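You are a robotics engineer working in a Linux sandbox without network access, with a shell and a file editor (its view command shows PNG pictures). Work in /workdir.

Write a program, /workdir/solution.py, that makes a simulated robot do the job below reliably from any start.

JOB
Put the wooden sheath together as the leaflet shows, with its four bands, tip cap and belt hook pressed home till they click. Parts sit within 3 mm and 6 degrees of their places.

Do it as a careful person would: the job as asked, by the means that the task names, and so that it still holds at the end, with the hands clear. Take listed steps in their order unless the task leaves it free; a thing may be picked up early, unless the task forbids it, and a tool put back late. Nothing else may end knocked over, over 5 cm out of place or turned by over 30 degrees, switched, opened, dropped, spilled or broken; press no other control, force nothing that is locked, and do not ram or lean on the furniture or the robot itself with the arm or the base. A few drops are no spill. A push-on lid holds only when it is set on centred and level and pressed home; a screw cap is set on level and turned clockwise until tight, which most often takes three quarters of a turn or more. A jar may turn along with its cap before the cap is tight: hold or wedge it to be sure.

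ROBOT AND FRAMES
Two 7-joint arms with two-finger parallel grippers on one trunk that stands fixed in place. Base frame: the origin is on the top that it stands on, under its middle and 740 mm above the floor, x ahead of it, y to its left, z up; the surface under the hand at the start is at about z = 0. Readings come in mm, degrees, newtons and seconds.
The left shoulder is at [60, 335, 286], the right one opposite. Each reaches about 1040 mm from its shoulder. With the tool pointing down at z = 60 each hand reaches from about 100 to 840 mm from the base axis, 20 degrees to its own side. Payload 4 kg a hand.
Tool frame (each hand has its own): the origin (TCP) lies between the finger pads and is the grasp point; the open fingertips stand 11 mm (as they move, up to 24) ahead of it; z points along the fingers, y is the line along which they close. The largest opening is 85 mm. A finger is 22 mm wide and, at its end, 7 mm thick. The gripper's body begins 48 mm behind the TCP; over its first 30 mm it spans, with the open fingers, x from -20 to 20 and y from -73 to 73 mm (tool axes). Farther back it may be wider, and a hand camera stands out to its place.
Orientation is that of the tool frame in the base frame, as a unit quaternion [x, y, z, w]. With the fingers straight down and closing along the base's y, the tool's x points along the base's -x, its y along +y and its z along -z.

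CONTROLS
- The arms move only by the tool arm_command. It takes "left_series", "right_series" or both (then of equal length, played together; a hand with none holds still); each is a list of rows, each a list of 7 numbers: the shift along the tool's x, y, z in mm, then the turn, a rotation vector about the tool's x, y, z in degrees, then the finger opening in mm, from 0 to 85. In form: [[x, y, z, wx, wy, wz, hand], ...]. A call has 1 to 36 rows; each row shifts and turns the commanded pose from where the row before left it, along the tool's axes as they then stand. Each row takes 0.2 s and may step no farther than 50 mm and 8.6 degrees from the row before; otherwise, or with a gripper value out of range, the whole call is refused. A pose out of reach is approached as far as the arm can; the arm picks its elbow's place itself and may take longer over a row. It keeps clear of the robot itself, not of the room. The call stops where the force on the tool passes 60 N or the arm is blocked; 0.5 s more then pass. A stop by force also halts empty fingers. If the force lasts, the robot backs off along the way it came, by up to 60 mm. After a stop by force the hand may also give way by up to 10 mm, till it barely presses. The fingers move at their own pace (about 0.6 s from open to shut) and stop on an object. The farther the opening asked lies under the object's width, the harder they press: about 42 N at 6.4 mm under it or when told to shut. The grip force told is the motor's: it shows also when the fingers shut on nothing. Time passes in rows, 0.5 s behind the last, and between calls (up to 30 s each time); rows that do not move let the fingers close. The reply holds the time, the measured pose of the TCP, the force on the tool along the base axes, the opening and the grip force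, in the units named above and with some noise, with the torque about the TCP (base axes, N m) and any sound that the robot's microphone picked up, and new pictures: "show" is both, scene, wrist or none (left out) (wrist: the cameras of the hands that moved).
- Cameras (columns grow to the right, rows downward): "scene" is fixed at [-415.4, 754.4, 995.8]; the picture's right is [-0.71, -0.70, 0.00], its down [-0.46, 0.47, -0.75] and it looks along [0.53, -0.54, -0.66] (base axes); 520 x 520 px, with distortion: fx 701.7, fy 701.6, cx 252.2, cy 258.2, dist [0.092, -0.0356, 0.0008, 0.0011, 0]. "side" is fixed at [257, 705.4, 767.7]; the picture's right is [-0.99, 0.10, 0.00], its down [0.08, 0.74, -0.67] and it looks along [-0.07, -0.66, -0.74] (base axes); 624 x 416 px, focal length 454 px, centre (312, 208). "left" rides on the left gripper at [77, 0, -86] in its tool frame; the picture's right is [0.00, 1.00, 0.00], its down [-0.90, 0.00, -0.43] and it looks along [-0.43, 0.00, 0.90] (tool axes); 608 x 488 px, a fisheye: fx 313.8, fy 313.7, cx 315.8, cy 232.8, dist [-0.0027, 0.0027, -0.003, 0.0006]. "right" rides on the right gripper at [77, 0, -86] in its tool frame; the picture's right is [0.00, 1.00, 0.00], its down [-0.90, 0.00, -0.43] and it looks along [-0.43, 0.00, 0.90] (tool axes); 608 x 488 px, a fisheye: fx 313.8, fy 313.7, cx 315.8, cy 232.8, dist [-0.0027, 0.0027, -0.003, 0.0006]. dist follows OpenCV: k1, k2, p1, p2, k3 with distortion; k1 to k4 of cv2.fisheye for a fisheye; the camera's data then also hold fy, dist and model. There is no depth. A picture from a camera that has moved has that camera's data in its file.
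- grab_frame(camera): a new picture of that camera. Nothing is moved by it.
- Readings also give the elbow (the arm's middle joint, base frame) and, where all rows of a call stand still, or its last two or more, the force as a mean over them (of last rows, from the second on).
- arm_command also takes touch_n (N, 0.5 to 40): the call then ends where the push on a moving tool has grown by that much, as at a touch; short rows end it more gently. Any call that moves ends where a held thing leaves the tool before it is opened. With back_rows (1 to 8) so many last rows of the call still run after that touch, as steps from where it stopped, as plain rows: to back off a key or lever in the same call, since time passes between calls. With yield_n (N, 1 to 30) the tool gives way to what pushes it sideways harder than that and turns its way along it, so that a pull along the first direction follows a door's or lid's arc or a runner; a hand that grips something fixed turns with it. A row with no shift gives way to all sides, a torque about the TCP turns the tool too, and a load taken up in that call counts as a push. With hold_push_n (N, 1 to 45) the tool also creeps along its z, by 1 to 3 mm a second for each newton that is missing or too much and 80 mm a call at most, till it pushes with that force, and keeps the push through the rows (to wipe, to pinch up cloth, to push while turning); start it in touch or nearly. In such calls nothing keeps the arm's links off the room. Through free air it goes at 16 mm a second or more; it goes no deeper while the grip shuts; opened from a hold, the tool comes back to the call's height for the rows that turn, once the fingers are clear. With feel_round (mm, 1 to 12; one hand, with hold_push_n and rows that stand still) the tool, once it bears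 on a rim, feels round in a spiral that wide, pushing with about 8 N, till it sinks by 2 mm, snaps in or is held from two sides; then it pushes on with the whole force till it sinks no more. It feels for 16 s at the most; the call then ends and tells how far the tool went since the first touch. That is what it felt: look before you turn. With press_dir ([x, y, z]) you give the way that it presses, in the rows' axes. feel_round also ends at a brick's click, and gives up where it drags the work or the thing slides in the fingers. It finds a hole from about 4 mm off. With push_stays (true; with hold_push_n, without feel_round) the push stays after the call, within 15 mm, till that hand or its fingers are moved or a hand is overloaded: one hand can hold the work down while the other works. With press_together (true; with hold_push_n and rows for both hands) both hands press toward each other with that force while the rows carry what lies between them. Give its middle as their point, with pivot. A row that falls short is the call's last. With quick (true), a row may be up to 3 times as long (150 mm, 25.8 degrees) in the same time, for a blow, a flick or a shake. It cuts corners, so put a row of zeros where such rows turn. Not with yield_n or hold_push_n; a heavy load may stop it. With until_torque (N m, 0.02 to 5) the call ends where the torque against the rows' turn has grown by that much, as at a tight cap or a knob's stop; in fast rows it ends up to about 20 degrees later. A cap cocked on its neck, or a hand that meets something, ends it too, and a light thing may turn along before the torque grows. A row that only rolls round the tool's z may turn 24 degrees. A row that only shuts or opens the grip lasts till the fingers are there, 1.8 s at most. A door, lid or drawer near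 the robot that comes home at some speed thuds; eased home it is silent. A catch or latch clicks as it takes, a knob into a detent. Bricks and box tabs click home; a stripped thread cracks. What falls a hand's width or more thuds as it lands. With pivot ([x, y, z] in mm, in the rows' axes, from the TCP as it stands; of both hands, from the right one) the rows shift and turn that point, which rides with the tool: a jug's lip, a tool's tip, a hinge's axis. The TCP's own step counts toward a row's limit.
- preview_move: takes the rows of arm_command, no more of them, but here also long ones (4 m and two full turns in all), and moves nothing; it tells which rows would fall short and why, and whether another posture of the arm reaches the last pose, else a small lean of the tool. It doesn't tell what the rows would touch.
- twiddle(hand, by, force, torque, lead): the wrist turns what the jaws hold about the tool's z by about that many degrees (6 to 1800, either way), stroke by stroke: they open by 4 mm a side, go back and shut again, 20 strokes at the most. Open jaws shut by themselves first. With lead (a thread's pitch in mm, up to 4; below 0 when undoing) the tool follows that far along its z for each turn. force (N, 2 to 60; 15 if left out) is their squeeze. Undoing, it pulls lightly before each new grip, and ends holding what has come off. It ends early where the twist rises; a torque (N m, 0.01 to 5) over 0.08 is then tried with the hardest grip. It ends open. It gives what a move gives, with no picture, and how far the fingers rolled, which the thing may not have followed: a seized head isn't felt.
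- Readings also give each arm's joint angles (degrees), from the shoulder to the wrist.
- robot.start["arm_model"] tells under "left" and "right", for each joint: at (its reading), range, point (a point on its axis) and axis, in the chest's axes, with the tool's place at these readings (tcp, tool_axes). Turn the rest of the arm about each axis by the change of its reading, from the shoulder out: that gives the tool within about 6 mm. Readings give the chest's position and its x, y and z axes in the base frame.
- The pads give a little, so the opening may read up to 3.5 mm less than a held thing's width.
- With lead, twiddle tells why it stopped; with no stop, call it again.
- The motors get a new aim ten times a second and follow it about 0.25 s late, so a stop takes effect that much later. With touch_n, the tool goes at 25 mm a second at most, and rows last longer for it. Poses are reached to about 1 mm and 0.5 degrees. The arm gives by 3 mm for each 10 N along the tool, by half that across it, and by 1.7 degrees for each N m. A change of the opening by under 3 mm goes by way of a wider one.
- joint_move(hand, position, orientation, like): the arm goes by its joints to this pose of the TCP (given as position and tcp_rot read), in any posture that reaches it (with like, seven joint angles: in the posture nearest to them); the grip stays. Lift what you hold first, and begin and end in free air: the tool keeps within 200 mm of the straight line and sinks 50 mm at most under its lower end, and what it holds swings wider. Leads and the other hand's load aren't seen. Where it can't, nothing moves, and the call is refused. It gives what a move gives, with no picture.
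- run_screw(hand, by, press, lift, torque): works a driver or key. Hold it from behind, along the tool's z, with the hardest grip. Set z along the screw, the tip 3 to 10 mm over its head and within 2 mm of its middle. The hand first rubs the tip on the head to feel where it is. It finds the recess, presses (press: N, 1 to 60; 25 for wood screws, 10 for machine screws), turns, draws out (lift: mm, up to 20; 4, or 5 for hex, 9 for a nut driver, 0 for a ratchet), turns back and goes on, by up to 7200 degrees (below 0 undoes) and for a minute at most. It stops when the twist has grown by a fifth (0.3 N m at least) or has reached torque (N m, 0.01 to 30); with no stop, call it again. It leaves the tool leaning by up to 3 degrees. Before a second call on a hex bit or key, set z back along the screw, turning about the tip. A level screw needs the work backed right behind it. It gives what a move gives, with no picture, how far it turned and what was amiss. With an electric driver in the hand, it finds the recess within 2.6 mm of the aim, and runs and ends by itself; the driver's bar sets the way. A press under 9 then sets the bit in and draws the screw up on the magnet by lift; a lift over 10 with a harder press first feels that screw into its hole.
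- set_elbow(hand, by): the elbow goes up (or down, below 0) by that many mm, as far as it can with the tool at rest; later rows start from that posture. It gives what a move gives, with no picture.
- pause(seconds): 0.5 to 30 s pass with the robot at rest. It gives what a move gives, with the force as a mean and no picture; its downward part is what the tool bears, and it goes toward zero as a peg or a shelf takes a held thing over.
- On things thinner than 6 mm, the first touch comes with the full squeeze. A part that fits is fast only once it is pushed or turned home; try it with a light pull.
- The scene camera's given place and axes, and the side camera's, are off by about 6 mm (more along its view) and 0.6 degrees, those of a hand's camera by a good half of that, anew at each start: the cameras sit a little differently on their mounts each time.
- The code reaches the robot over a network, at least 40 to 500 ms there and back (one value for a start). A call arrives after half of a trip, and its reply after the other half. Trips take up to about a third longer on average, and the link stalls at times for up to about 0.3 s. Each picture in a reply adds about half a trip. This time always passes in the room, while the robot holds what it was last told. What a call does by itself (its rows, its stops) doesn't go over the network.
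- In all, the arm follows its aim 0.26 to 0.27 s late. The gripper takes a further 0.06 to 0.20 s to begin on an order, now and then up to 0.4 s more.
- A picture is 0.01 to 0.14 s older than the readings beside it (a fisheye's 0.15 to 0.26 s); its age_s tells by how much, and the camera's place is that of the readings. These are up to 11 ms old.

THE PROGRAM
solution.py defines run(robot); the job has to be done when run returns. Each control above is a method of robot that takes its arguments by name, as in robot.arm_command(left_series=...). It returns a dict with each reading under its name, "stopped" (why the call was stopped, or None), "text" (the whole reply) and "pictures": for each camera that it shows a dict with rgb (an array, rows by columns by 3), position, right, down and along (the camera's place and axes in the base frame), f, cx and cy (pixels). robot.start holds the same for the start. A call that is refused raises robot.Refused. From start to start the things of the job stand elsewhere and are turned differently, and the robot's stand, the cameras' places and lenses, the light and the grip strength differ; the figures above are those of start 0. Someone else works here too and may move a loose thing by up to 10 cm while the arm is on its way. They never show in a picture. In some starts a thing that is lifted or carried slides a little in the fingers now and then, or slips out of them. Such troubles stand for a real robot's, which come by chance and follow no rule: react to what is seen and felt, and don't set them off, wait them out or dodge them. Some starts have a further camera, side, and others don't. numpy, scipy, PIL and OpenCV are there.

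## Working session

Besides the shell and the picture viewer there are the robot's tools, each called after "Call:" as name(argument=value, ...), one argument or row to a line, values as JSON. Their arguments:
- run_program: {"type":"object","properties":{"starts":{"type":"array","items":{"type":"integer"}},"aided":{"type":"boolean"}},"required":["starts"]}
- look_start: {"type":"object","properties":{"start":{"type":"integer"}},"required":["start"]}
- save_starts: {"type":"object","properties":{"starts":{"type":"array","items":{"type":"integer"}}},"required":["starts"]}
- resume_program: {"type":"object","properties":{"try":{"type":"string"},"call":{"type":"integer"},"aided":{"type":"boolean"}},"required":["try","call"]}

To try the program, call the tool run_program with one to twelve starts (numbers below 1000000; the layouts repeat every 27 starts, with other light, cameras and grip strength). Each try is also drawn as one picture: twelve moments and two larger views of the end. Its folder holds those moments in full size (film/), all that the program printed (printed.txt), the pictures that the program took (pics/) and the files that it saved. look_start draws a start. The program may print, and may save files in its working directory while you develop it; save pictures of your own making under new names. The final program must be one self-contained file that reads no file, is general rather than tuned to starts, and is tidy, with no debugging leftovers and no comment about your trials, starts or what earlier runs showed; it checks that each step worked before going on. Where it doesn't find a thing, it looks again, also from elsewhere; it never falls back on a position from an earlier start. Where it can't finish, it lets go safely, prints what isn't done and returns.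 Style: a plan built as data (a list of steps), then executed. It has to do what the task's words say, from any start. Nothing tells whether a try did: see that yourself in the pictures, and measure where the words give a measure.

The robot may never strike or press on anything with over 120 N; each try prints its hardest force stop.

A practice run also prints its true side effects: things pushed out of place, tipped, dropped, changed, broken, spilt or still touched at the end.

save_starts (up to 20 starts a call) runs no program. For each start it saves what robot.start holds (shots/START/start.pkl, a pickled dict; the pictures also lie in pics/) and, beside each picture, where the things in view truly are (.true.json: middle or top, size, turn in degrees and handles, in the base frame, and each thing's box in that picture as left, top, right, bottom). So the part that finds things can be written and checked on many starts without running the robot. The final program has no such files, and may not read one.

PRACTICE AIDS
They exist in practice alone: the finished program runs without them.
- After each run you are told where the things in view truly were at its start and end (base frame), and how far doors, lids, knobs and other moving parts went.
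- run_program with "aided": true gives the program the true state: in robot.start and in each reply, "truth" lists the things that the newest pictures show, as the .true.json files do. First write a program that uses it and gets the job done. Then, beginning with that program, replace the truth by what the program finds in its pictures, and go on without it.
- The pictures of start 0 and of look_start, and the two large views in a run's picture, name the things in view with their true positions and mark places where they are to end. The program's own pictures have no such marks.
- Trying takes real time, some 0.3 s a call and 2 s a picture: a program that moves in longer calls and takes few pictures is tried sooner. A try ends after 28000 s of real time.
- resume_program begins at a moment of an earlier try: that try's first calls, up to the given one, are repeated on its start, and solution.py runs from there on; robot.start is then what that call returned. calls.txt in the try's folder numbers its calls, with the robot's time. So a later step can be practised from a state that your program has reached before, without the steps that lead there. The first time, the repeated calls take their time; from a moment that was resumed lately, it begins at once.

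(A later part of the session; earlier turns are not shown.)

```bash
cd /workdir && wc -l src/*.py && cat build.sh && tail -n 30 /tmp/m1.txt /tmp/m2.txt | cut -c1-220; ps aux | grep python | head
```

```text
    23 src/00_head.py
   111 src/10_geometry.py
   170 src/20_shapes.py
   193 src/30_views.py
   175 src/40_finding.py
   316 src/50_arms.py
    86 src/55_holds.py
   106 src/60_bench.py
   199 src/65_survey.py
   220 src/70_handling.py
   129 src/75_joining.py
   248 src/80_banding.py
   128 src/90_plan.py
  2104 total
#!/bin/bash
# usage: build.sh [dev tail ...]
cd /workdir
python - "$@" <<'P'
import glob,sys
text='\n\n\n'.join(open(f).read().strip('\n') for f in sorted(glob.glob('src/*.py')))+'\n'
open('dev/lib.py','w').write(text)
open('solution.py','w').write(text+''.join('\n\n'+open(f).read() for f in sys.argv[1:]))
P
python -c "import solution" 
==> /tmp/m1.txt <==
78 24 OK  48s rows 2143 takes 4 0 1 7 2 2 2 2 1 1 worst 3.5 [] 
79 25 OK  25s rows 1907 takes 4 0 1 7 1 2 2 1 1 1 worst 3.3 [] 
80 26 OK  29s rows 2102 takes 4 0 1 7 1 2 2 1 1 1 worst 2.5 [] 
81 0 OK  47s rows 2189 takes 4 0 1 7 1 2 2 2 2 1 worst 1.2 [] 
82 1 OK  26s rows 2179 takes 4 0 1 7 1 1 1 2 2 1 worst 2.2 [] 
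83 2 OK  28s rows 1943 takes 4 0 1 7 1 2 2 1 1 1 worst 3.5 [] 
84 3 OK  37s rows 2197 takes 4 0 1 7 1 2 2 2 2 1 worst 1.6 [] 
85 4 OK  26s rows 2153 takes 4 0 1 7 2 2 1 2 1 1 worst 3.2 [] 
86 5 OK  18s rows 2007 takes 4 0 1 7 1 2 1 2 1 1 worst 1.0 [] 
87 6 FAIL 6s rows 407 takes 3 0 0 0 0 0 0 0 0 0 worst 1.2 ['put peg 4 in: no way was found to move the peg', 'Not done: put peg 4 in, lay the front on the pegs, slide ban']  band 3@[288, 155, 14] peg@[739, 191, 8] back@[
88 7 FAIL 30s rows 1377 takes 4 0 1 3 2 1 0 0 0 0 worst 3.3 ['slide band 2 on: the left hand found no free way', "slide band 2 on: 'bool' object has no attribute 'cover'", 'Not done: slide band 2 on, press band 2 home, s
89 8 OK  41s rows 2308 takes 4 0 1 7 2 2 2 2 2 1 worst 3.6 [] 
90 9 FAIL 7s rows 251 takes 1 0 0 0 0 0 0 0 0 0 worst 0.4 ['put peg 2 in: no way was found to move the peg', 'Not done: put peg 2 in, put peg 3 in, put peg 4 in, lay the ']  band 2@[427, 34, 15] front@[632, -20, 9] peg@[
91 10 OK  47s rows 2118 takes 4 0 1 7 1 2 2 2 2 1 worst 1.1 [] 
92 11 OK  28s rows 2008 takes 4 0 1 7 2 1 1 1 2 1 worst 3.0 [] 
93 12 OK  29s rows 2221 takes 4 0 1 7 2 2 1 1 2 1 worst 1.5 [] 
94 13 OK  19s rows 1899 takes 4 0 1 7 1 2 1 2 1 1 worst 3.6 [] 
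95 14 OK  61s rows 2514 takes 5 1 1 7 1 2 2 2 2 2 worst 5.8 ['put peg 1 in: no way was found to move the peg']  band 4@[383, -32, 13] peg@[660, -1, 8] back@[730, 84, 6]
96 15 OK  27s rows 2137 takes 4 0 1 7 1 2 2 2 1 1 worst 1.8 [] 
97 16 FAIL 6s rows 369 takes 3 0 0 0 0 0 0 0 0 0 worst 0.6 ['put peg 4 in: no way was found to move the peg', 'Not done: put peg 4 in, lay the front on the pegs, slide ban']  band 4@[390, -64, 13] band 2@[346, -1, 15] pe
98 17 OK  20s rows 1987 takes 4 0 1 7 2 2 1 1 1 1 worst 1.5 [] 
99 18 OK  23s rows 1979 takes 4 1 1 7 1 2 2 1 1 1 worst 1.8 ['put peg 4 in: no way was found to move the peg']  peg@[407, 96, 8] band 2@[49, -260, 15] peg@[174, -47, 8]
100 19 OK  25s rows 1933 takes 4 0 1 7 1 2 1 2 1 1 worst 1.0 [] 
101 20 OK  38s rows 2167 takes 4 0 1 7 2 2 2 2 2 1 worst 3.1 [] 
102 21 OK  37s rows 2257 takes 4 0 1 7 2 2 2 2 2 1 worst 2.8 [] 
103 22 OK  29s rows 2082 takes 4 0 1 7 1 2 2 2 1 2 worst 3.7 [] 
104 23 OK  21s rows 1874 takes 4 0 1 7 1 2 2 1 1 1 worst 0.9 [] 
105 24 OK  39s rows 2231 takes 4 0 1 8 2 2 2 3 1 1 worst 3.5 ['slide band 3 on: no way was found to move the band 3']  band 4@[291, -270, 13] peg@[284, 193, 8] tip cap@[253, -482, 12]
106 25 OK  22s rows 1859 takes 4 0 1 7 1 1 2 1 1 1 worst 4.1 [] 
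107 26 OK  24s rows 2097 takes 4 0 1 7 1 2 2 1 1 1 worst 1.2 [] 

==> /tmp/m2.txt <==
132 24 OK  36s rows 2230 takes 4 0 1 7 2 2 2 2 1 1 worst 3.5 [] 
133 25 OK  30s rows 2059 takes 4 0 1 7 1 2 2 1 1 2 worst 3.1 [] 
134 26 OK  28s rows 2090 takes 4 0 1 7 1 2 2 1 1 1 worst 2.5 [] 
135 0 OK  103s rows 2560 takes 8 1 1 7 1 2 2 2 2 1 worst 1.6 ['put peg 3 in: no way was found to move the peg']  peg@[382, 19, 8] band 3@[161, -106, 23] peg@[276, 52, 3]
136 1 OK  29s rows 2243 takes 4 2 1 7 1 1 1 1 2 1 worst 2.2 ['put peg 3 in: no way was found to move the peg', 'put peg 4 in: no way was found to move the peg']  peg@[622, 18, 8] back@[596, 110, 5] front@[558, -95, 9]
137 2 FAIL 37s rows 948 takes 6 1 1 0 0 0 0 0 0 0 worst 3.8 ['put peg 4 in: no way was found to move the peg', 'slide band 1 on: no place was found where both hands can wor', 'Not done: slide band 1 on, press band 1 home
138 3 OK  33s rows 2255 takes 4 0 1 7 2 2 2 1 2 1 worst 1.9 [] 
139 4 OK  59s rows 2475 takes 4 1 1 7 2 2 2 3 1 2 worst 2.0 ['put peg 1 in: no way was found to move the peg']  peg@[410, 31, 8] band 4@[329, -277, 13] back@[159, 30, 6]
140 5 OK  82s rows 2451 takes 6 0 1 7 2 2 1 2 3 1 worst 1.5 [] 
141 6 OK  88s rows 2493 takes 5 1 1 7 3 3 2 2 1 1 worst 1.2 ['put peg 4 in: no way was found to move the peg']  band 2@[352, 46, 15] band 1@[270, 45, 28] tip cap@[397, 2, 12]
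142 7 OK  69s rows 2592 takes 6 0 1 7 2 2 2 2 2 1 worst 3.2 [] 
143 8 OK  68s rows 2294 takes 4 0 1 7 3 2 2 2 2 1 worst 3.6 [] 
144 9 OK  77s rows 2407 takes 6 1 1 7 2 1 1 1 2 1 worst 1.8 ['put peg 4 in: no way was found to move the peg']  peg@[429, -6, 8] band 1@[314, -56, 28]
145 10 OK  89s rows 2474 takes 6 0 2 7 1 2 2 2 2 2 worst 1.8 ['put peg 4 in: no way was found to move the peg']  peg@[352, 260, 8] peg@[363, 22, 3]
146 11 OK  65s rows 2205 takes 6 0 1 7 2 2 1 1 2 1 worst 1.6 [] 
147 12 OK  39s rows 2324 takes 4 0 1 7 2 2 2 1 2 1 worst 1.1 [] 
148 13 OK  37s rows 2164 takes 4 0 1 7 1 2 2 2 2 1 worst 0.8 [] 
149 14 OK  63s rows 2445 takes 6 0 1 7 1 2 2 1 2 2 worst 5.8 [] 
150 15 OK  36s rows 2270 takes 5 0 1 7 1 2 2 2 1 1 worst 1.8 [] 
151 16 OK  64s rows 2343 takes 5 0 1 7 1 1 2 2 2 1 worst 6.2 [] 
152 17 OK  49s rows 2340 takes 5 0 2 7 2 2 1 1 3 1 worst 1.2 ['put peg 4 in: no way was found to move the peg']  peg@[374, -7, 3] belt hook@[133, 69, 13] tip cap@[339, -452, 12]
153 18 OK  51s rows 2364 takes 5 1 1 7 1 2 3 1 2 1 worst 2.3 ['put peg 4 in: no way was found to move the peg']  peg@[393, 179, 8] band 3@[116, -253, 23] tip cap@[271, -392, 17]
154 19 OK  56s rows 2147 takes 6 0 1 7 2 2 1 2 1 1 worst 1.5 [] 
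155 20 OK  53s rows 2375 takes 5 1 1 7 2 2 2 2 2 1 worst 3.1 ['put peg 4 in: no way was found to move the peg']  band 2@[632, -155, 7] peg@[242, -34, 3] peg@[367, -137, 8]
156 21 OK  30s rows 2271 takes 4 0 1 7 1 2 2 2 3 1 worst 2.8 [] 
157 22 OK  43s rows 2475 takes 4 0 1 9 1 2 2 3 1 3 worst 4.7 ['put the belt hook in: no way was found to move the belt hook']  band 4@[382, -223, 21] belt hook@[397, 249, 9] band 3@[346, -147, 23]
158 23 OK  31s rows 2144 takes 4 0 1 7 1 2 2 1 3 1 worst 3.5 [] 
159 24 OK  77s rows 2622 takes 7 0 1 7 2 3 2 2 1 1 worst 3.5 [] 
160 25 OK  48s rows 2090 takes 6 0 1 7 1 2 2 1 1 1 worst 4.0 [] 
161 26 OK  45s rows 2344 takes 5 0 1 7 1 3 2 1 1 1 worst 4.6 [] 
agent     8838  0.0  0.0   4320  2644 ?        S    05:49   0:00 grep python
```

```bash
cd /workdir && cat src/00_head.py src/10_geometry.py src/20_shapes.py
```

```text
"""Put the banded sheath together: pegs, front, four bands, tip cap and belt hook.

Lengths are in mm, angles in degrees, forces in N; a pose is a 4 x 4 matrix in the base frame.
The file goes from the bottom up: geometry, the parts' shapes, seeing, the arms, the skills, the plan.
"""
import functools
import itertools
import re
from dataclasses import dataclass, replace

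import cv2
import numpy as np
from scipy.optimize import least_squares, linear_sum_assignment
from scipy.spatial import ConvexHull, cKDTree
from scipy.spatial.transform import Rotation


class Trouble(Exception):
    """Something did not go as planned; the step is tried again from a new look."""


class NoWay(Trouble):
    """A hand has no free way to a pose; another pose may do."""
# ---------------------------------------------------------------- geometry

UP = np.array([0.0, 0.0, 1.0])
FINGERS_DOWN = np.diag([-1.0, 1.0, -1.0, 1.0])
WRIST_TO_TCP = 309.5
inverse = np.linalg.inv


def norm(v):
    return np.linalg.norm(v, axis=-1)


def unit(v):
    return v / np.maximum(norm(v), 1e-9)[..., None]


def dot(a, b):
    return (a * b).sum(-1)


def wrap(angle):
    return (angle + 180) % 360 - 180


def shift(x=0.0, y=0.0, z=0.0):
    pose = np.eye(4)
    pose[:3, 3] = x, y, z
    return pose


def turn(x=0.0, y=0.0, z=0.0):
    """The turn about the origin that has this rotation vector."""
    pose = np.eye(4)
    pose[:3, :3] = Rotation.from_rotvec([x, y, z], degrees=True).as_matrix()
    return pose


def from_six(six):
    return shift(*six[:3]) @ turn(*six[3:])


def to_six(pose):
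    return np.r_[pose[:3, 3], Rotation.from_matrix(pose[:3, :3]).as_rotvec(degrees=True)]


def placed(pose, points):
    """Points in the frame of a pose, or of each of a stack of poses, as seen from outside."""
    moved = np.asarray(points, float) @ np.swapaxes(pose[..., :3, :3], -1, -2)
    return moved + (pose[:3, 3] if pose.ndim == 2 else pose[..., None, :3, 3])


def heading(pose):
    return np.degrees(np.arctan2(pose[..., 1, 0], pose[..., 0, 0]))


def pointing(yaw, lean):
    """A tool pointing down. At yaw 0 its camera is on the -x side; a lean above 0 puts the camera underneath."""
    return turn(z=yaw) @ turn(y=-lean) @ FINGERS_DOWN


def wrist_of(tools):
    return tools[..., :3, 3] - WRIST_TO_TCP * tools[..., :3, 2]


def to_stance(tool):
    """A tool pose as numbers that blend well: the wrist's x and y, the TCP's z, then yaw, pitch and roll."""
    angles = Rotation.from_matrix((tool @ FINGERS_DOWN)[:3, :3]).as_euler("ZYX", degrees=True)
    return np.r_[wrist_of(tool)[:2], tool[2, 3], angles]


def from_stances(stances):
    tools = np.tile(np.eye(4), (len(stances), 1, 1))
    tools[:, :3, :3] = Rotation.from_euler("ZYX", stances[:, 3:], degrees=True).as_matrix() @ FINGERS_DOWN[:3, :3]
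    tools[:, :3, 3] = stances[:, :3] + WRIST_TO_TCP * tools[:, :3, 2] * (1, 1, 0)
    return tools


def blend(stances, step, swing):
    """Tool poses along the legs between stances, about step mm and at most swing degrees apart."""
    out = []
    for a, b in zip(stances, stances[1:]):
        length = 12 * norm(np.diff(from_stances(np.linspace(a, b, 13))[:, :3, 3], axis=0)).max()
        count = int(np.ceil(max(length / step, np.abs(b[3:] - a[3:]).sum() / swing, 1e-3)))
        out.append(np.linspace(a, b, count + 1)[1:])
    return from_stances(np.vstack(out))


def corners(low, high):
    return np.array(list(itertools.product(*zip(low, high))), float)


def box_skin(low, high, gap):
    """Points on the faces of a box, at most gap apart."""
    axes = [np.linspace(a, b, int(np.ceil((b - a) / gap)) + 1) for a, b in zip(low, high)]
    grid = np.stack(np.meshgrid(*axes), -1).reshape(-1, 3)
    return grid[(np.isclose(grid, low) | np.isclose(grid, high)).any(1)]


def thinned(points, gap):
    """The lowest point in each cell of a grid."""
    points = points[np.argsort(points[:, 2])]
    return points[np.unique((points / gap).round(), axis=0, return_index=True)[1]]


def circle(radius, count=12):
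    angles = np.linspace(0, 2 * np.pi, count, endpoint=False)
    return radius * np.stack([np.cos(angles), np.sin(angles)], 1)


def prism(outline, bottom, top):
    return np.array([(x, y, z) for x, y in outline for z in (bottom, top)], float)
# ---------------------------------------------------------------- the shapes of the things

class Shape:
    """A body made of convex pieces, with points along their edges.

    Pits are the rims of its holes and rests the ways it can lie. Twins are the turns that leave it fitting the same,
    looks those that leave it looking the same. If it has a face, that is what shows clear edges.
    """

    def __init__(self, name, colour, pieces, gap=2.0, pits=(), rests=(np.eye(4),), twins=(np.eye(4),), looks=None, face=None):
        self.name, self.colour, self.pieces, self.pits, self.twins, self.looks = name, colour, pieces, pits, twins, looks or twins
        self.points, self.face = np.vstack(pieces), face or self
        self.middle = (self.points.min(0) + self.points.max(0)) / 2
        self.rests = [shift(z=-placed(rest, self.points - self.middle)[:, 2].min()) @ rest @ shift(*-self.middle) for rest in rests]
        self.planes, self.rims, edges, walked = [], [], [], 0.0
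        for hull in map(ConvexHull, pieces):
            rows = []
            for face, k in itertools.product(range(len(hull.simplices)), range(3)):
                normals = hull.equations[[face, hull.neighbors[face, k]], :3]
                if face < hull.neighbors[face, k] and normals[0] @ normals[1] < 0.9999:
                    a, b = hull.points[np.delete(hull.simplices[face], k)]
                    rows += [(a + at * unit(b - a), unit(b - a), *normals) for at in np.arange(-walked % gap, norm(b - a), gap)]
                    walked += norm(b - a)
            self.planes.append(np.unique(hull.equations.round(6), axis=0))
            self.rims.append(np.vstack([hull.points] + [row[0] for row in rows[::3]]))
            edges += rows
        self.edges, self.skin = np.array(edges), thinned(np.vstack(self.rims), 4 * gap)

    def crossed(self, eye, ends, far=np.inf):
        """Which lines of sight pass through the body before they have gone far times the way to their ends."""
        hit = np.zeros(len(ends), bool)
        for planes in self.planes:
            rate = (ends - eye) @ planes[:, :3].T + 1e-12
            cut = -(planes[:, :3] @ eye + planes[:, 3]) / rate
            hit |= np.where(rate < 0, cut, 0).max(1) < np.where(rate > 0, cut, far).min(1, initial=far)
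        return hit

    def outline(self, eye):
        """Points of the outline seen from a place, and at each the way from the body's colour to the other one."""
        points, ways, one, two = self.edges.transpose(1, 0, 2)
        out = unit(np.cross(ways, points - eye))
        out *= np.sign(dot(out, one + two))[:, None]
        keep = dot(one, points - eye) * dot(two, points - eye) < 0
        keep[keep] = ~self.crossed(eye, points[keep] + 0.3 * out[keep])
        points, out = [points[keep]], [out[keep]]
        for rim in self.pits:
            across = unit(np.cross(np.roll(rim, -1, 0) - np.roll(rim, 1, 0), rim - eye))
            points.append(rim)
            out.append(across * np.sign(dot(across, rim.mean(0) - rim))[:, None])
        return np.vstack(points), np.vstack(out)


class Thing:
    """A shape that lies somewhere or rides on a carrier, which is a hand or another thing."""

    def __init__(self, shape, pose=None):
        self.shape, self.carrier = shape, None
        self.seat = pose            # its pose in the carrier's frame
        self.lost = pose is None
        self.clicked = False        # whether it has been heard to click home on its carrier
        self.home = False           # whether it is known to be home still
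        self.turnings = 0           # how often it was turned round because it did not fit

    @property
    def pose(self):
        return self.carrier.pose @ self.seat if self.carrier else self.seat

    @pose.setter
    def pose(self, pose):
        self.seat, self.lost = inverse(self.carrier.pose) @ pose if self.carrier else pose, False

    @property
    def middle(self):
        return placed(self.pose, self.shape.middle)

    def ride(self, carrier):
        pose, self.carrier = self.pose, carrier
        self.pose = pose

    def lose(self):
        """From now on only its last known place is kept, as a hint for the search."""
        self.ride(None)
        self.lost, self.clicked, self.home = True, False, False

    def moves_with(self, other):
        return other in (self, self.carrier) or (isinstance(self.carrier, Thing) and self.carrier.moves_with(other))

    def solids(self):
        return [placed(self.pose, piece) for piece in self.shape.pieces]


def round_pit(x, y, z, radius):
    return np.c_[circle(radius, 16), np.zeros(16)] + (x, y, z)


def square_pit(x, y, z, half_x, half_y):
    steps = np.linspace(-0.75, 0.75, 6)
    rim = [(t, -1) for t in steps] + [(1, t) for t in steps] + [(-t, 1) for t in steps] + [(-1, -t) for t in steps]
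    return np.c_[np.multiply(rim, (half_x, half_y)), np.zeros(len(rim))] + (x, y, z)


def rounded(half_width, half_height, radius):
    """The four corner arcs of a rectangle."""
    angles = np.radians(np.add.outer([0, 90, 180, 270], [0, 30, 60, 90]))
    centres = np.array([(1, 1), (-1, 1), (-1, -1), (1, -1)]) * (half_width - radius, half_height - radius)
    return centres[:, None] + radius * np.stack([np.cos(angles), np.sin(angles)], -1)


def along_x(outline, *xs):
    return np.array([(x, y, z) for y, z in np.reshape(outline, (-1, 2)) for x in xs], float)


def band_pieces(width, height, radius=4.6, wall=0.7, length=14.7):
    outer, inner = rounded(width / 2, height / 2, radius), rounded(width / 2 - wall, height / 2 - wall, radius - wall)
    bends = [np.vstack([outer[k], inner[k, [0, -1]]]) for k in range(4)]
    walls = [np.array([outer[k - 1, -1], inner[k - 1, -1], outer[k, 0], inner[k, 0]]) for k in range(4)]
    return [along_x(outline, -length / 2, length / 2) for outline in bends + walls]


# The sheath's frame: origin in the middle of the mouth's lower edge, x toward the tip, z up.
# Its sections, each by two ends: x, half width, the front's height, and how far along x the rounding goes.
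SECTIONS = np.array([[(0, 29.2, 17.6, 0.8), (70, 28.5, 18.4, 0)], [(70, 27.1, 17.3, 0), (135, 26.2, 16.6, 0)],
                     [(135, 24.8, 15.4, 0), (200, 23.7, 14.6, 0)], [(200, 22.2, 13.6, 0), (260, 21, 12.9, 0)],
                     [(260, 19.6, 11.9, 0), (315, 17.4, 11.1, 0)], [(315, 16.3, 10.1, 0), (335, 13.3, 8.4, -0.55)]])
# The spur's two pieces, by corners: x, y and the way that the rounding goes.
SPUR = [[(0, 20, 0.8, 0), (-7, 41.2, 0.65, -0.2), (-4, 43.7, 0.25, -0.6), (12, 34.2, 0, -1), (12, 20, 0, 0)],
        [(12, 20, 0, 0), (12, 34.2, 0, -1), (29, 28.7, 0, -1), (29, 20, 0, 0)]]
BACK_HEIGHT, SEEN_HEIGHT = 11.0, 10.0       # of the back's inner face: where it is touched, and where it is seen
HOLES = [(35, 20.5), (35, -20.5), (232, 14.8), (232, -14.8)]
SLOT_X, SLOT_Z = 35.2, 18.0


def wood_pieces(bottom, top, radius=0.0):
    """The sheath's outline as convex pieces with rounded upper edges; top(h) is the height where the front's is h."""
    outlines = [[(x, side * w, dx, -side, h) for x, w, h, dx in ends for side in (1, -1)] for ends in SECTIONS]
    pieces = []
    for outline in outlines + [[(*corner, 17.6) for corner in piece] for piece in SPUR]:
        pieces.append(np.array([point for x, y, dx, dy, h in outline for point in [(x, y, bottom)] + [
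            (x + a * radius * dx, y + a * radius * dy, top(h) - b * radius) for a, b in ((0, 1), (0.29, 0.29), (1, 0))]]))
    return pieces


def half_width(x):
    return np.interp(x, *SECTIONS.reshape(-1, 4).T[:2])


BACK = Shape("back", "wood", wood_pieces(0, lambda h: BACK_HEIGHT), face=Shape(
    "inner face", "wood", wood_pieces(SEEN_HEIGHT - 0.1, lambda h: SEEN_HEIGHT), pits=[round_pit(*hole, SEEN_HEIGHT, 3.4) for hole in HOLES]))
FRONT = Shape("front", "wood", wood_pieces(0, lambda h: h, 5), pits=[square_pit(SLOT_X, 0, SLOT_Z, 11.2, 5.5)])
SHEATH = Shape("sheath", "wood", wood_pieces(0, lambda h: h + BACK_HEIGHT, 5), pits=[square_pit(SLOT_X, 0, SLOT_Z + BACK_HEIGHT, 11.2, 5.5)])

HALF_TURNS = [np.eye(4), turn(x=180), turn(y=180), turn(z=180)]
PEG = Shape("peg", "dark", [np.vstack([prism(circle(2.85), -6.6, 6.6), prism(circle(1.7), -7.8, 7.8)])], 0.8,
            rests=[np.eye(4), turn(y=90)], twins=[flip @ turn(z=yaw) for flip in HALF_TURNS[:2] for yaw in range(0, 360, 15)])
BANDS = [Shape(f"band {k + 1}", "brass", band_pieces(*size), 1.5, rests=[np.eye(4), turn(y=90), turn(x=90)], looks=HALF_TURNS)
         for k, size in enumerate([(56.3, 31), (51.7, 29.2), (46.6, 27.6), (41.4, 25.4)])]
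CAP_SECTIONS = [(0, 16.6, 11.9), (2.5, 17.4, 11.8), (20, 17.3, 11.2), (27, 15.1, 10.4), (32, 10.3, 8.7), (34.3, 4.7, 4.4)]
CAP = Shape("tip cap", "brass", [np.vstack([along_x(rounded(w, h, min(4.4, 0.8 * h)), x) for x, w, h in CAP_SECTIONS])], 1.2,
            rests=[np.eye(4), turn(y=-90), turn(x=90)], looks=HALF_TURNS[:2])
# The hook from the side, with half its width: tenon, body and overhang. Its origin is where the tenon meets the body.
HOOK_PARTS = [([(-10.9, 0), (-10.9, -7.6), (-10, -8.6), (10, -8.6), (10.9, -7.6), (10.9, 0)], 4.5),
              ([(-16.5, 0), (16.1, 0), (13.5, 8.7), (9.6, 17.4), (-11.5, 16.2), (-16.8, 11.3)], 8.8),
              ([(13.5, 8.7), (29.7, 9.2), (33, 10.8), (30.1, 13.7), (9.6, 17.4)], 8.8)]
HOOK = Shape("belt hook", "dark", [prism(side, -half, half)[:, [0, 2, 1]] for side, half in HOOK_PARTS], 1.2,
             rests=[np.eye(4), turn(x=90), turn(x=-90), turn(x=180)])

PLATE = Shape("plate", "wood", [corners((-73, -44, 0), (73, 44, 16))] + [prism(circle(7, 6) + (12, y), 16, 22) for y in (-35, 35)], 4,
              pits=[round_pit(x, y, 16, 3.7) for x in (-53, -13) for y in (-20, 20)] + [square_pit(42, 0, 16, 5.5, 11.7)])
LEAFLET = Shape("leaflet", "paper", [along_x([(-96, 0), (-94, 0), (45, 265)], -210, 210)], 8)
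LEAFLET_SOLIDS = [corners((-220, -104 + 7.05 * i, 0), (220, 106, 13.25 * (i + 1))) for i in range(20)]
```

```bash
cd /workdir && cat src/30_views.py src/40_finding.py
```

```text
# ---------------------------------------------------------------- pictures

def values_at(image, pixels):
    return cv2.remap(image, pixels.astype(np.float32), None, cv2.INTER_LINEAR, borderMode=cv2.BORDER_REPLICATE)


def ramp(value, zero, one):
    return np.clip((value - zero) / (one - zero), 0, 1)


def grown(image, by):
    return cv2.dilate(image, np.ones((2 * by + 1,) * 2, np.uint8))


def closed(image, by):
    """An image with its dark gaps filled."""
    return cv2.morphologyEx(image, cv2.MORPH_CLOSE, np.ones((2 * by + 1,) * 2, np.uint8))


def glint(red, yellow, light):
    """The white highlights on brass."""
    return ramp(red, -0.04, -0.16) * ramp(light, 0.05, 0.25) * grown(ramp(yellow, 0.25, 0.4), 12)


# From a picture's tones: how surely a pixel has a colour, and an image that falls by about 1 where that colour ends.
SHARES = {
    "paper": lambda red, yellow, light: closed(ramp(red, -0.05, -0.11) * ramp(light, -0.1, 0.15) * ramp(yellow, 0.03, 0), 12),
    "wood": lambda red, yellow, light: ramp(yellow + 0.3 * light, 0.08, 0.17) * ramp(yellow, 0.42, 0.3),
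    "brass": lambda red, yellow, light: np.minimum(ramp(yellow, 0.2, 0.38) + glint(red, yellow, light), 1),
    "dark": lambda red, yellow, light: ramp(red - 0.1 * light, 0.11, 0.23) * ramp(yellow, 0.36, 0.26) * ramp(light, 0.1, -0.1),
    "pit": lambda red, yellow, light: ramp(closed(light, 8) - light, 0.15, 0.5),
}
SHADES = {
    "paper": lambda red, yellow, light: light - 3 * red,
    "wood": lambda red, yellow, light: 0.8 * np.exp(light) + 2 * np.minimum(yellow, 0.15),
    "brass": lambda red, yellow, light: np.minimum(np.maximum(1.8 * yellow, 0) + 0.9 * glint(red, yellow, light), 1),
    "dark": lambda red, yellow, light: 1.5 * np.minimum(red, 0.3) - np.exp(light),
}


class View:
    """A picture and the camera that took it."""

    def __init__(self, picture, hand=None):
        self.rgb, self.hand, self.images = picture["rgb"], hand, {}
        self.focal = np.array([picture["f"], picture.get("fy", picture["f"])])
        self.centre = np.array([picture["cx"], picture["cy"]])
        self.fisheye = picture.get("model") == "fisheye"
        self.bends = np.array(picture.get("dist", [0.0]))[:4 if self.fisheye else 2]
        u, _, vt = np.linalg.svd(np.stack([picture["right"], picture["down"], picture["along"]], 1))
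        self.told = shift(*picture["position"])
        self.told[:3, :3] = u @ vt
        if hand:
            self.tool, self.opening = hand.tool, hand.width

    @property
    def pose(self):
        return self.tool @ self.hand.mount if self.hand else self.told

    @property
    def eye(self):
        return self.pose[:3, 3]

    def stretch(self, t):
        return 1 + t * t * np.polyval(self.bends[::-1], t * t)

    def pixels(self, points):
        pose = self.pose
        local = (points - pose[:3, 3]) @ pose[:3, :3]
        off = np.maximum(norm(local[..., :2]), 1e-9)
        t = np.arctan2(off, local[..., 2])
        t = np.minimum(t, 1.6) if self.fisheye else np.tan(np.minimum(t, 0.9))
        return local[..., :2] * (t * self.stretch(t) / off)[..., None] * self.focal + self.centre

    def rays(self, pixels):
        flat = (pixels - self.centre) / self.focal
        t = size = np.maximum(norm(flat), 1e-9)
        for _ in range(4):
            t = size / self.stretch(t)
        t = t if self.fisheye else np.arctan(t)
        return np.concatenate([flat * (np.sin(t) / size)[..., None], np.cos(t)[..., None]], -1) @ self.pose[:3, :3].T

    def on_plane(self, pixels, z):
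        rays = self.rays(pixels)
        return self.eye + rays * ((z - self.eye[2]) / np.minimum(rays[..., 2], -1e-3))[..., None]

    def shows(self, points):
        """Whether points are in the picture and not behind the hand's own fingers."""
        pixels = self.pixels(points)
        seen = ((pixels > 3) & (pixels < np.array(self.rgb.shape[1::-1]) - 4)).all(-1)
        if self.hand:
            seen &= norm((pixels - self.centre) / self.focal) < 0.97
            to_tool = inverse(self.tool)
            boxes = np.array(finger_boxes(self.opening) + body_boxes(self.opening)[:1])
            eye, ends = placed(to_tool, self.eye), placed(to_tool, points[seen])
            cuts = (boxes - eye) / (ends - eye + 1e-9)[:, None, None]
            enter, leave = cuts.min(2).max(-1), cuts.max(2).min(-1)
            seen[seen] = ~((enter < leave) & (enter > 0) & (enter < 0.995)).any(1)
        return seen

    def sample(self, image, points):
        """The values of an image of this view at a table of points."""
        return values_at(image, self.pixels(points))

    def tones(self):
        """How much redder, yellower and brighter than the table each pixel is, as logarithms."""
        red, green, blue = np.log(cv2.GaussianBlur(self.rgb.astype(np.float32), (0, 0), 0.7) + 8).transpose(2, 0, 1)
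        tones = np.dstack([red - green, green - blue, green])
        spots = table_grid(self.eye if self.hand else (300, 0), 400, 16)
        found = self.sample(tones, spots)[self.shows(spots)]
        warm = found[(found[:, 0] > np.percentile(found[:, 0], 80) - 0.08) & (found[:, 2] > 3.8)]
        return (tones - np.median(warm, 0)).transpose(2, 0, 1)

    def share(self, colour):
        if ("share", colour) not in self.images:
            self.images["share", colour] = SHARES[colour](*self.tones).astype(np.float32)
        return self.images["share", colour]

    def shade(self, colour):
        if ("shade", colour) not in self.images:
            self.images["shade", colour] = SHADES[colour](*self.tones).astype(np.float32)
        return self.images["shade", colour]

    def cover(self, things):
        """A mask of the pixels that some things take up."""
        mask = np.zeros(self.rgb.shape[:2], np.uint8)
        for thing in things:
            for rim in thing.shape.rims:
                cv2.fillConvexPoly(mask, cv2.convexHull((8 * self.pixels(placed(thing.pose, rim))).round().astype(np.int32)), 1, shift=3)
        return mask

    def trust(self, points):
        """More for what is near and below the camera."""
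        return (300 / norm(points - self.eye)) ** 2 * np.maximum(unit(self.eye - points)[..., 2], 0.3)


def table_grid(middle, half, cell, z=0.0):
    steps = np.arange(-half, half + cell / 2, cell)
    return np.stack(np.meshgrid(middle[0] + steps, middle[1] + steps, [z], indexing="ij"), -1)[:, :, 0]


def match_grain(views, middle, reach):
    """Pairs of pixels that show the same spot of the table's grain, each with a weight for either direction."""
    cell, half = 0.75, 22
    grid, maps, pairs = table_grid(middle, 190, cell), [], []
    for view in views:
        grain = view.sample(cv2.GaussianBlur(np.log(view.rgb.sum(2, dtype=np.float32) + 10), (0, 0), 0.7), grid)
        coarse = grid[::4, ::4]
        usable = view.shows(coarse) & (norm(coarse - view.eye) ** 2 / view.eye[2] < 450)
        usable = cv2.erode(usable.astype(np.uint8), np.ones((13, 13), np.uint8))
        maps.append((grain - cv2.GaussianBlur(grain, (0, 0), 5), usable))
    spots = range(half + reach, len(grid) - half - reach, 28)
    for (i, j), x, y in itertools.product(itertools.combinations(range(len(views)), 2), spots, spots):
        patch = maps[i][0][x - half:x + half + 1, y - half:y + half + 1]
        if not (maps[i][1][x // 4, y // 4] and maps[j][1][x // 4, y // 4]) or patch.std() > 0.05:
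            continue
        wide = half + reach
        fit = cv2.matchTemplate(maps[j][0][x - wide:x + wide + 1, y - wide:y + wide + 1], patch, cv2.TM_CCOEFF_NORMED)
        a, b = np.unravel_index(fit.argmax(), fit.shape)
        if fit[a, b] < 0.55 or min(a, b) == 0 or max(a, b) == 2 * reach:
            continue
        q = fit[a - 1:a + 2, b - 1:b + 2]
        cross = (q[2, 2] + q[0, 0] - q[0, 2] - q[2, 0]) / 4
        peak = -np.array([[q[2, 1] + q[0, 1] - 2 * q[1, 1], cross], [cross, q[1, 2] + q[1, 0] - 2 * q[1, 1]]])
        sharpness, axes = np.linalg.eigh(peak)
        if sharpness[0] > 0.002:
            off = np.array([a, b]) - reach + np.linalg.solve(peak, [q[2, 1] - q[0, 1], q[1, 2] - q[1, 0]]) / 2
            pairs.append((i, j, grid[x, y], grid[x, y] + np.r_[off * cell, 0], (axes * np.sqrt(10 * sharpness)).T))
    return pairs


def calibrate(hand, views, middle):
    """Find how a hand's camera sits from views of one spot of the table; gives the number of good matches."""
    good = 0
    for reach in (15, 6):
        pairs = match_grain(views, middle, reach)
        if len(pairs) < 20:
            break
        first, second, *spots, weights = map(np.array, zip(*pairs))
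        which, spots, mount = np.r_[first, second], np.vstack(spots), hand.mount
        pixels = [view.pixels(spots[which == k]) for k, view in enumerate(views)]

        def misfit(trial):
            hand.mount = mount @ from_six(trial)
            for k, view in enumerate(views):
                spots[which == k] = view.on_plane(pixels[k], 0.0)
            apart = np.einsum("nij,nj->ni", weights, spots[:len(pairs), :2] - spots[len(pairs):, :2])
            return np.r_[apart.ravel(), trial * (0.03, 0.03, 0.03, 0.2, 0.2, 0.2)]

        errors = misfit(least_squares(misfit, np.zeros(6), loss="cauchy", f_scale=0.2, x_scale=[1, 1, 1, 0.3, 0.3, 0.3]).x)
        good = int((norm(errors[:-6].reshape(-1, 2)) < 0.3).sum())
    return good
# ---------------------------------------------------------------- finding shapes in pictures

TABLE_MIDDLE = (450, 0)
FLAT = (30, 30, 0.01, 0.001, 0.001, 15)     # how far a thing that lies on something may be from a guess


def find_edges(view, colour, points, out, reach):
    """Near each point, the pixel where the colour ends; with the way across the edge and the edge's strength."""
    pixels = view.pixels(points)
    along = unit(view.pixels(points + 0.1 * np.cross(out, unit(points - view.eye))) - pixels)
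    across = along[:, ::-1] * (1, -1)
    across *= np.sign(dot(across, view.pixels(points + 0.1 * out) - pixels))[:, None]
    steps = np.arange(-reach - 1, reach + 1.1, 0.5)
    lines = pixels[:, None] + across[:, None] * steps[:, None]
    profiles = sum(values_at(view.shade(colour), lines + k * along[:, None]) for k in (-1, 0, 1)) / 3
    drops, steps = profiles[:, :-4] - profiles[:, 4:], steps[2:-2]
    peak = np.clip((drops * np.exp(-0.5 * (steps / reach) ** 2)).argmax(1), 1, len(steps) - 2)
    before, top, after = (drops[np.arange(len(peak)), peak + k] for k in (-1, 0, 1))
    at = steps[peak] + np.clip(0.25 * (before - after) / np.minimum(before - 2 * top + after, -1e-6), -0.5, 0.5)
    return pixels + across * at[:, None], across, np.maximum(top, 0)


def visible_outline(view, shape, pose, others=()):
    """The part of a shape's outline that a view shows free of the others, in the shape's frame."""
    points, out = shape.face.outline(placed(inverse(pose), view.eye))
    seen = view.shows(placed(pose, points))
    for other in others:
        into = inverse(other.pose)
        far = np.inf if other.shape.colour == shape.colour else 1.0
        seen &= ~other.shape.crossed(placed(into, view.eye), placed(into @ pose, points + 0.5 * out), far)
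    return points[seen], out[seen]


def fit(shape, pose, views, freedom=FLAT, reaches=(8, 5, 3, 2), others=(), axes=np.eye(4)):
    """Lay a shape's outline on the edges in some views. Gives the pose and the share of the outline that is on an edge.

    The freedom tells how far the pose may change along and about the given axes.
    """
    frame = shift(*placed(pose, shape.middle))
    frame[:3, :3] = axes[:3, :3]
    local, six, stiffness = inverse(frame) @ pose, np.zeros(6), 1 / np.square(freedom)
    stiffness[5] += 1e6 * (shape is PEG and abs(pose[2, 2]) > 0.99)       # a standing peg has no heading
    for reach in reaches:
        pose, found = frame @ from_six(six) @ local, []
        for view in views:
            points, out = visible_outline(view, shape, pose, others)
            if len(points):
                found.append((view, points, *find_edges(view, shape.colour, placed(pose, points), out @ pose[:3, :3].T, reach)))
        if not found:
            return pose, 0.0

        def misfit(trial):
            moved = frame @ from_six(trial) @ local
            return np.concatenate([dot(view.pixels(placed(moved, points)) - edge, across) for view, points, edge, across, _ in found])

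        strength = ramp(np.concatenate([entry[-1] for entry in found]), 0.03, 0.25)
        for _ in range(3):
            errors = misfit(six)
            slopes = np.array([(misfit(six + step) - errors) * 1e3 for step in np.eye(6) * 1e-3])
            weighted = slopes * strength / (1 + (errors / (0.2 * reach)) ** 2)
            six = six - np.linalg.solve(weighted @ slopes.T + np.diag(stiffness), weighted @ errors + stiffness * six)
    return frame @ from_six(six) @ local, float(np.mean(strength * ramp(np.abs(misfit(six)), 1.5, 0.5)))


def search(views, colour, inside, outside, yaws, cell, others=(), count=1, unseen=0.5):
    """Poses on the table at which the inside points have a colour that the outside points lack.

    Gives so many for each yaw, with their scores, the best first. What no view shows has the share unseen of the colour.
    """
    points = np.vstack([inside, outside])
    signs = np.r_[np.full(len(inside), 1 / len(inside)), np.full(len(outside), -1 / len(outside))]
    maps, found, covers = {}, [], [grown(view.cover(others), 2) for view in views]
    for z in np.unique(points[:, 2]):
        grid, votes, weights = table_grid(TABLE_MIDDLE, 660, cell, z), 0, 0.1
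        for view, cover in zip(views, covers):
            pixels = view.pixels(grid)
            weight = cv2.resize(view.shows(grid[1::3, 1::3]) * view.trust(grid[1::3, 1::3]), grid.shape[:2]) * (1 - values_at(cover, pixels))
            votes, weights = votes + weight * (values_at(view.share(colour), pixels) - unseen), weights + weight
        maps[z] = (votes / weights).astype(np.float32)
    radius = int(norm(points[:, :2]).max() / cell) + 1
    for yaw in yaws:
        cells, score = (placed(turn(z=yaw), points)[:, :2] / cell).round().astype(int) + radius, 0
        for z, votes in maps.items():
            kernel = np.zeros((2 * radius + 1,) * 2, np.float32)
            np.add.at(kernel, tuple(cells[points[:, 2] == z].T), signs[points[:, 2] == z])
            score = score + cv2.filter2D(votes, -1, kernel, borderType=cv2.BORDER_CONSTANT)
        for _ in range(count):
            _, best, _, spot = cv2.minMaxLoc(score)
            found.append((best, shift(*grid[spot[::-1]][:2]) @ turn(z=yaw)))
            cv2.circle(score, spot, radius, -1, -1)
    return sorted(found, key=lambda entry: -entry[0])


def find_spots(views, colour, z, radius, others):
    """Places where a patch of a colour, of about this radius and at this height, may be; the clearest first."""
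    inside = prism(np.vstack([circle(0.75 * radius, 12), circle(0.35 * radius, 6)]), z, z)
    found = search(views, colour, inside, prism(circle(2 * radius + 4, 16), z, z), [0], min(radius / 2, 4), others, 30, 0.0)
    return [placed(pose, (0, 0, z)) for score, pose in found if score > 0.12 and pose[0, 3] > -45 and abs(pose[1, 3]) < 615]


def find_leaflet(views):
    """The pose of the leaflet, which faces the middle of the table; None if it is not made out."""
    def face(xs, rises):
        return np.array([(x, 141 * rise - 96, max(265 * rise, 0)) for x in xs for rise in rises])

    across, rises = np.linspace(-200, 200, 21), (0.03, 0.2, 0.4, 0.6, 0.8, 0.97)
    outside = np.vstack([face((-250, -228, 228, 250), rises), face(across[::2], (-0.1, 1.08))])
    found = search(views, "paper", face(across, rises), outside, np.arange(-180, 180, 6), 10)
    facing = [pose for _, pose in found if placed(inverse(pose), (300, 0, 0))[1] < 0]
    fits = [fit(LEAFLET, pose, views, reaches=(20, 12, 8, 5)) for pose in facing[:4]]
    pose, support = max(fits, key=lambda entry: entry[1], default=(None, 0))
    return pose if support > 0.15 else None


def find_half(views, others, z):
    """The pose of the likeliest half of the sheath, about z high, apart from the others; or None."""
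    xs = np.arange(5.0, 335, 10)
    widths = np.interp(xs, (0, 335), (29.5, 15))
    inside = np.array([(x, side * w, z) for x, w in zip(xs, widths - 5) for side in (-1, 0, 1)])
    outside = np.array([(x, side * w, z) for x, w in zip(xs[2:], widths[2:] + 7) for side in (-1, 1)]
                       + [(x, y, z) for x in (-16, -9, 343, 350) for y in (-12, -4, 4, 12)])
    score, pose = search(views, "wood", inside, outside, np.arange(-180, 180, 4), 4, others)[0]
    return pose if score > 0.4 else None


def pits_seen(view, shape, pose):
    """How dark a view is where a shape has its holes."""
    middles = placed(pose, [rim.mean(0) for rim in shape.face.pits])
    return float(view.sample(view.share("pit"), middles[None]).mean())


def find_plate(views, others):
    """The pose of the plate, which has the table's colour and is known by its holes; None if it is not made out."""
    holes = np.array([rim.mean(0) for rim in PLATE.pits] + [(42, -7, 16), (42, 7, 16)]).round(1)
    around = (holes[:5, None] + np.c_[circle(15, 6), np.zeros(6)]).reshape(-1, 3)
    score, pose = search(views, "pit", holes, around, np.arange(-180, 180, 3), 2.5, others)[0]
    return fit(PLATE, pose, views, reaches=(4, 3, 2), others=others)[0] if score > 0.25 else None


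def stencil(view, shape, pose):
    """Weights that are positive on a shape's image and negative on a seam round it, and their corner in the picture."""
    body = view.cover([Thing(shape, pose)])
    wider = grown(body, 4)
    x, y, width, height = cv2.boundingRect(wider)
    body, seam = (mask[y:y + height, x:x + width].astype(np.float32) for mask in (body, wider - body))
    return body / max(body.sum(), 1) - seam / max(seam.sum(), 1), x, y


def likeness(view, shape, pose, reach=0):
    """How well a shape at a pose matches the colours in a view; within reach pixels, the pose is moved to the best match."""
    weights, x, y = stencil(view, shape, pose)
    if not weights.size:
        return 0.0, pose
    share = np.pad(view.share(shape.colour), reach)[y:y + weights.shape[0] + 2 * reach, x:x + weights.shape[1] + 2 * reach]
    _, score, _, spot = cv2.minMaxLoc(cv2.matchTemplate(share, weights, cv2.TM_CCORR))
    middle = placed(pose, shape.middle)
    return score, shift(*view.on_plane(view.pixels(middle) + spot - reach, middle[2]) - middle) @ pose


def recognise(views, shape, near, floor, others, radius=15.0):
    """How a shape best lies near a point, going by the first view and checked in the rest: a score and the pose."""
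    view, guesses = views[0], []
    reach = int(radius * view.focal[0] / norm(near - view.eye))
    for rest in shape.rests:
        spot = view.on_plane(view.pixels(near), floor + placed(rest, shape.middle)[2])
        poses = [shift(*spot[:2], floor) @ turn(z=yaw) @ rest for yaw in range(0, 360 if len(shape.looks) < 4 else 180, 15)]
        guesses += sorted((likeness(view, shape, pose, reach) for pose in poses), key=lambda entry: -entry[0])[:2]
    best, results = max(score for score, _ in guesses), []
    for score, pose in guesses:
        if score > best - 0.2:
            pose, support = fit(shape, pose, [view], reaches=(5, 3, 2), others=others)
            seeing = [v for v in views if v.shows(placed(pose, shape.middle[None]))[0]] or [view]
            match = np.average([likeness(v, shape, pose, 1)[0] for v in seeing], weights=[v.trust(near) ** 0.5 for v in seeing])
            results.append(((match + support) / 2, pose))
    return max(results, key=lambda entry: entry[0])
```

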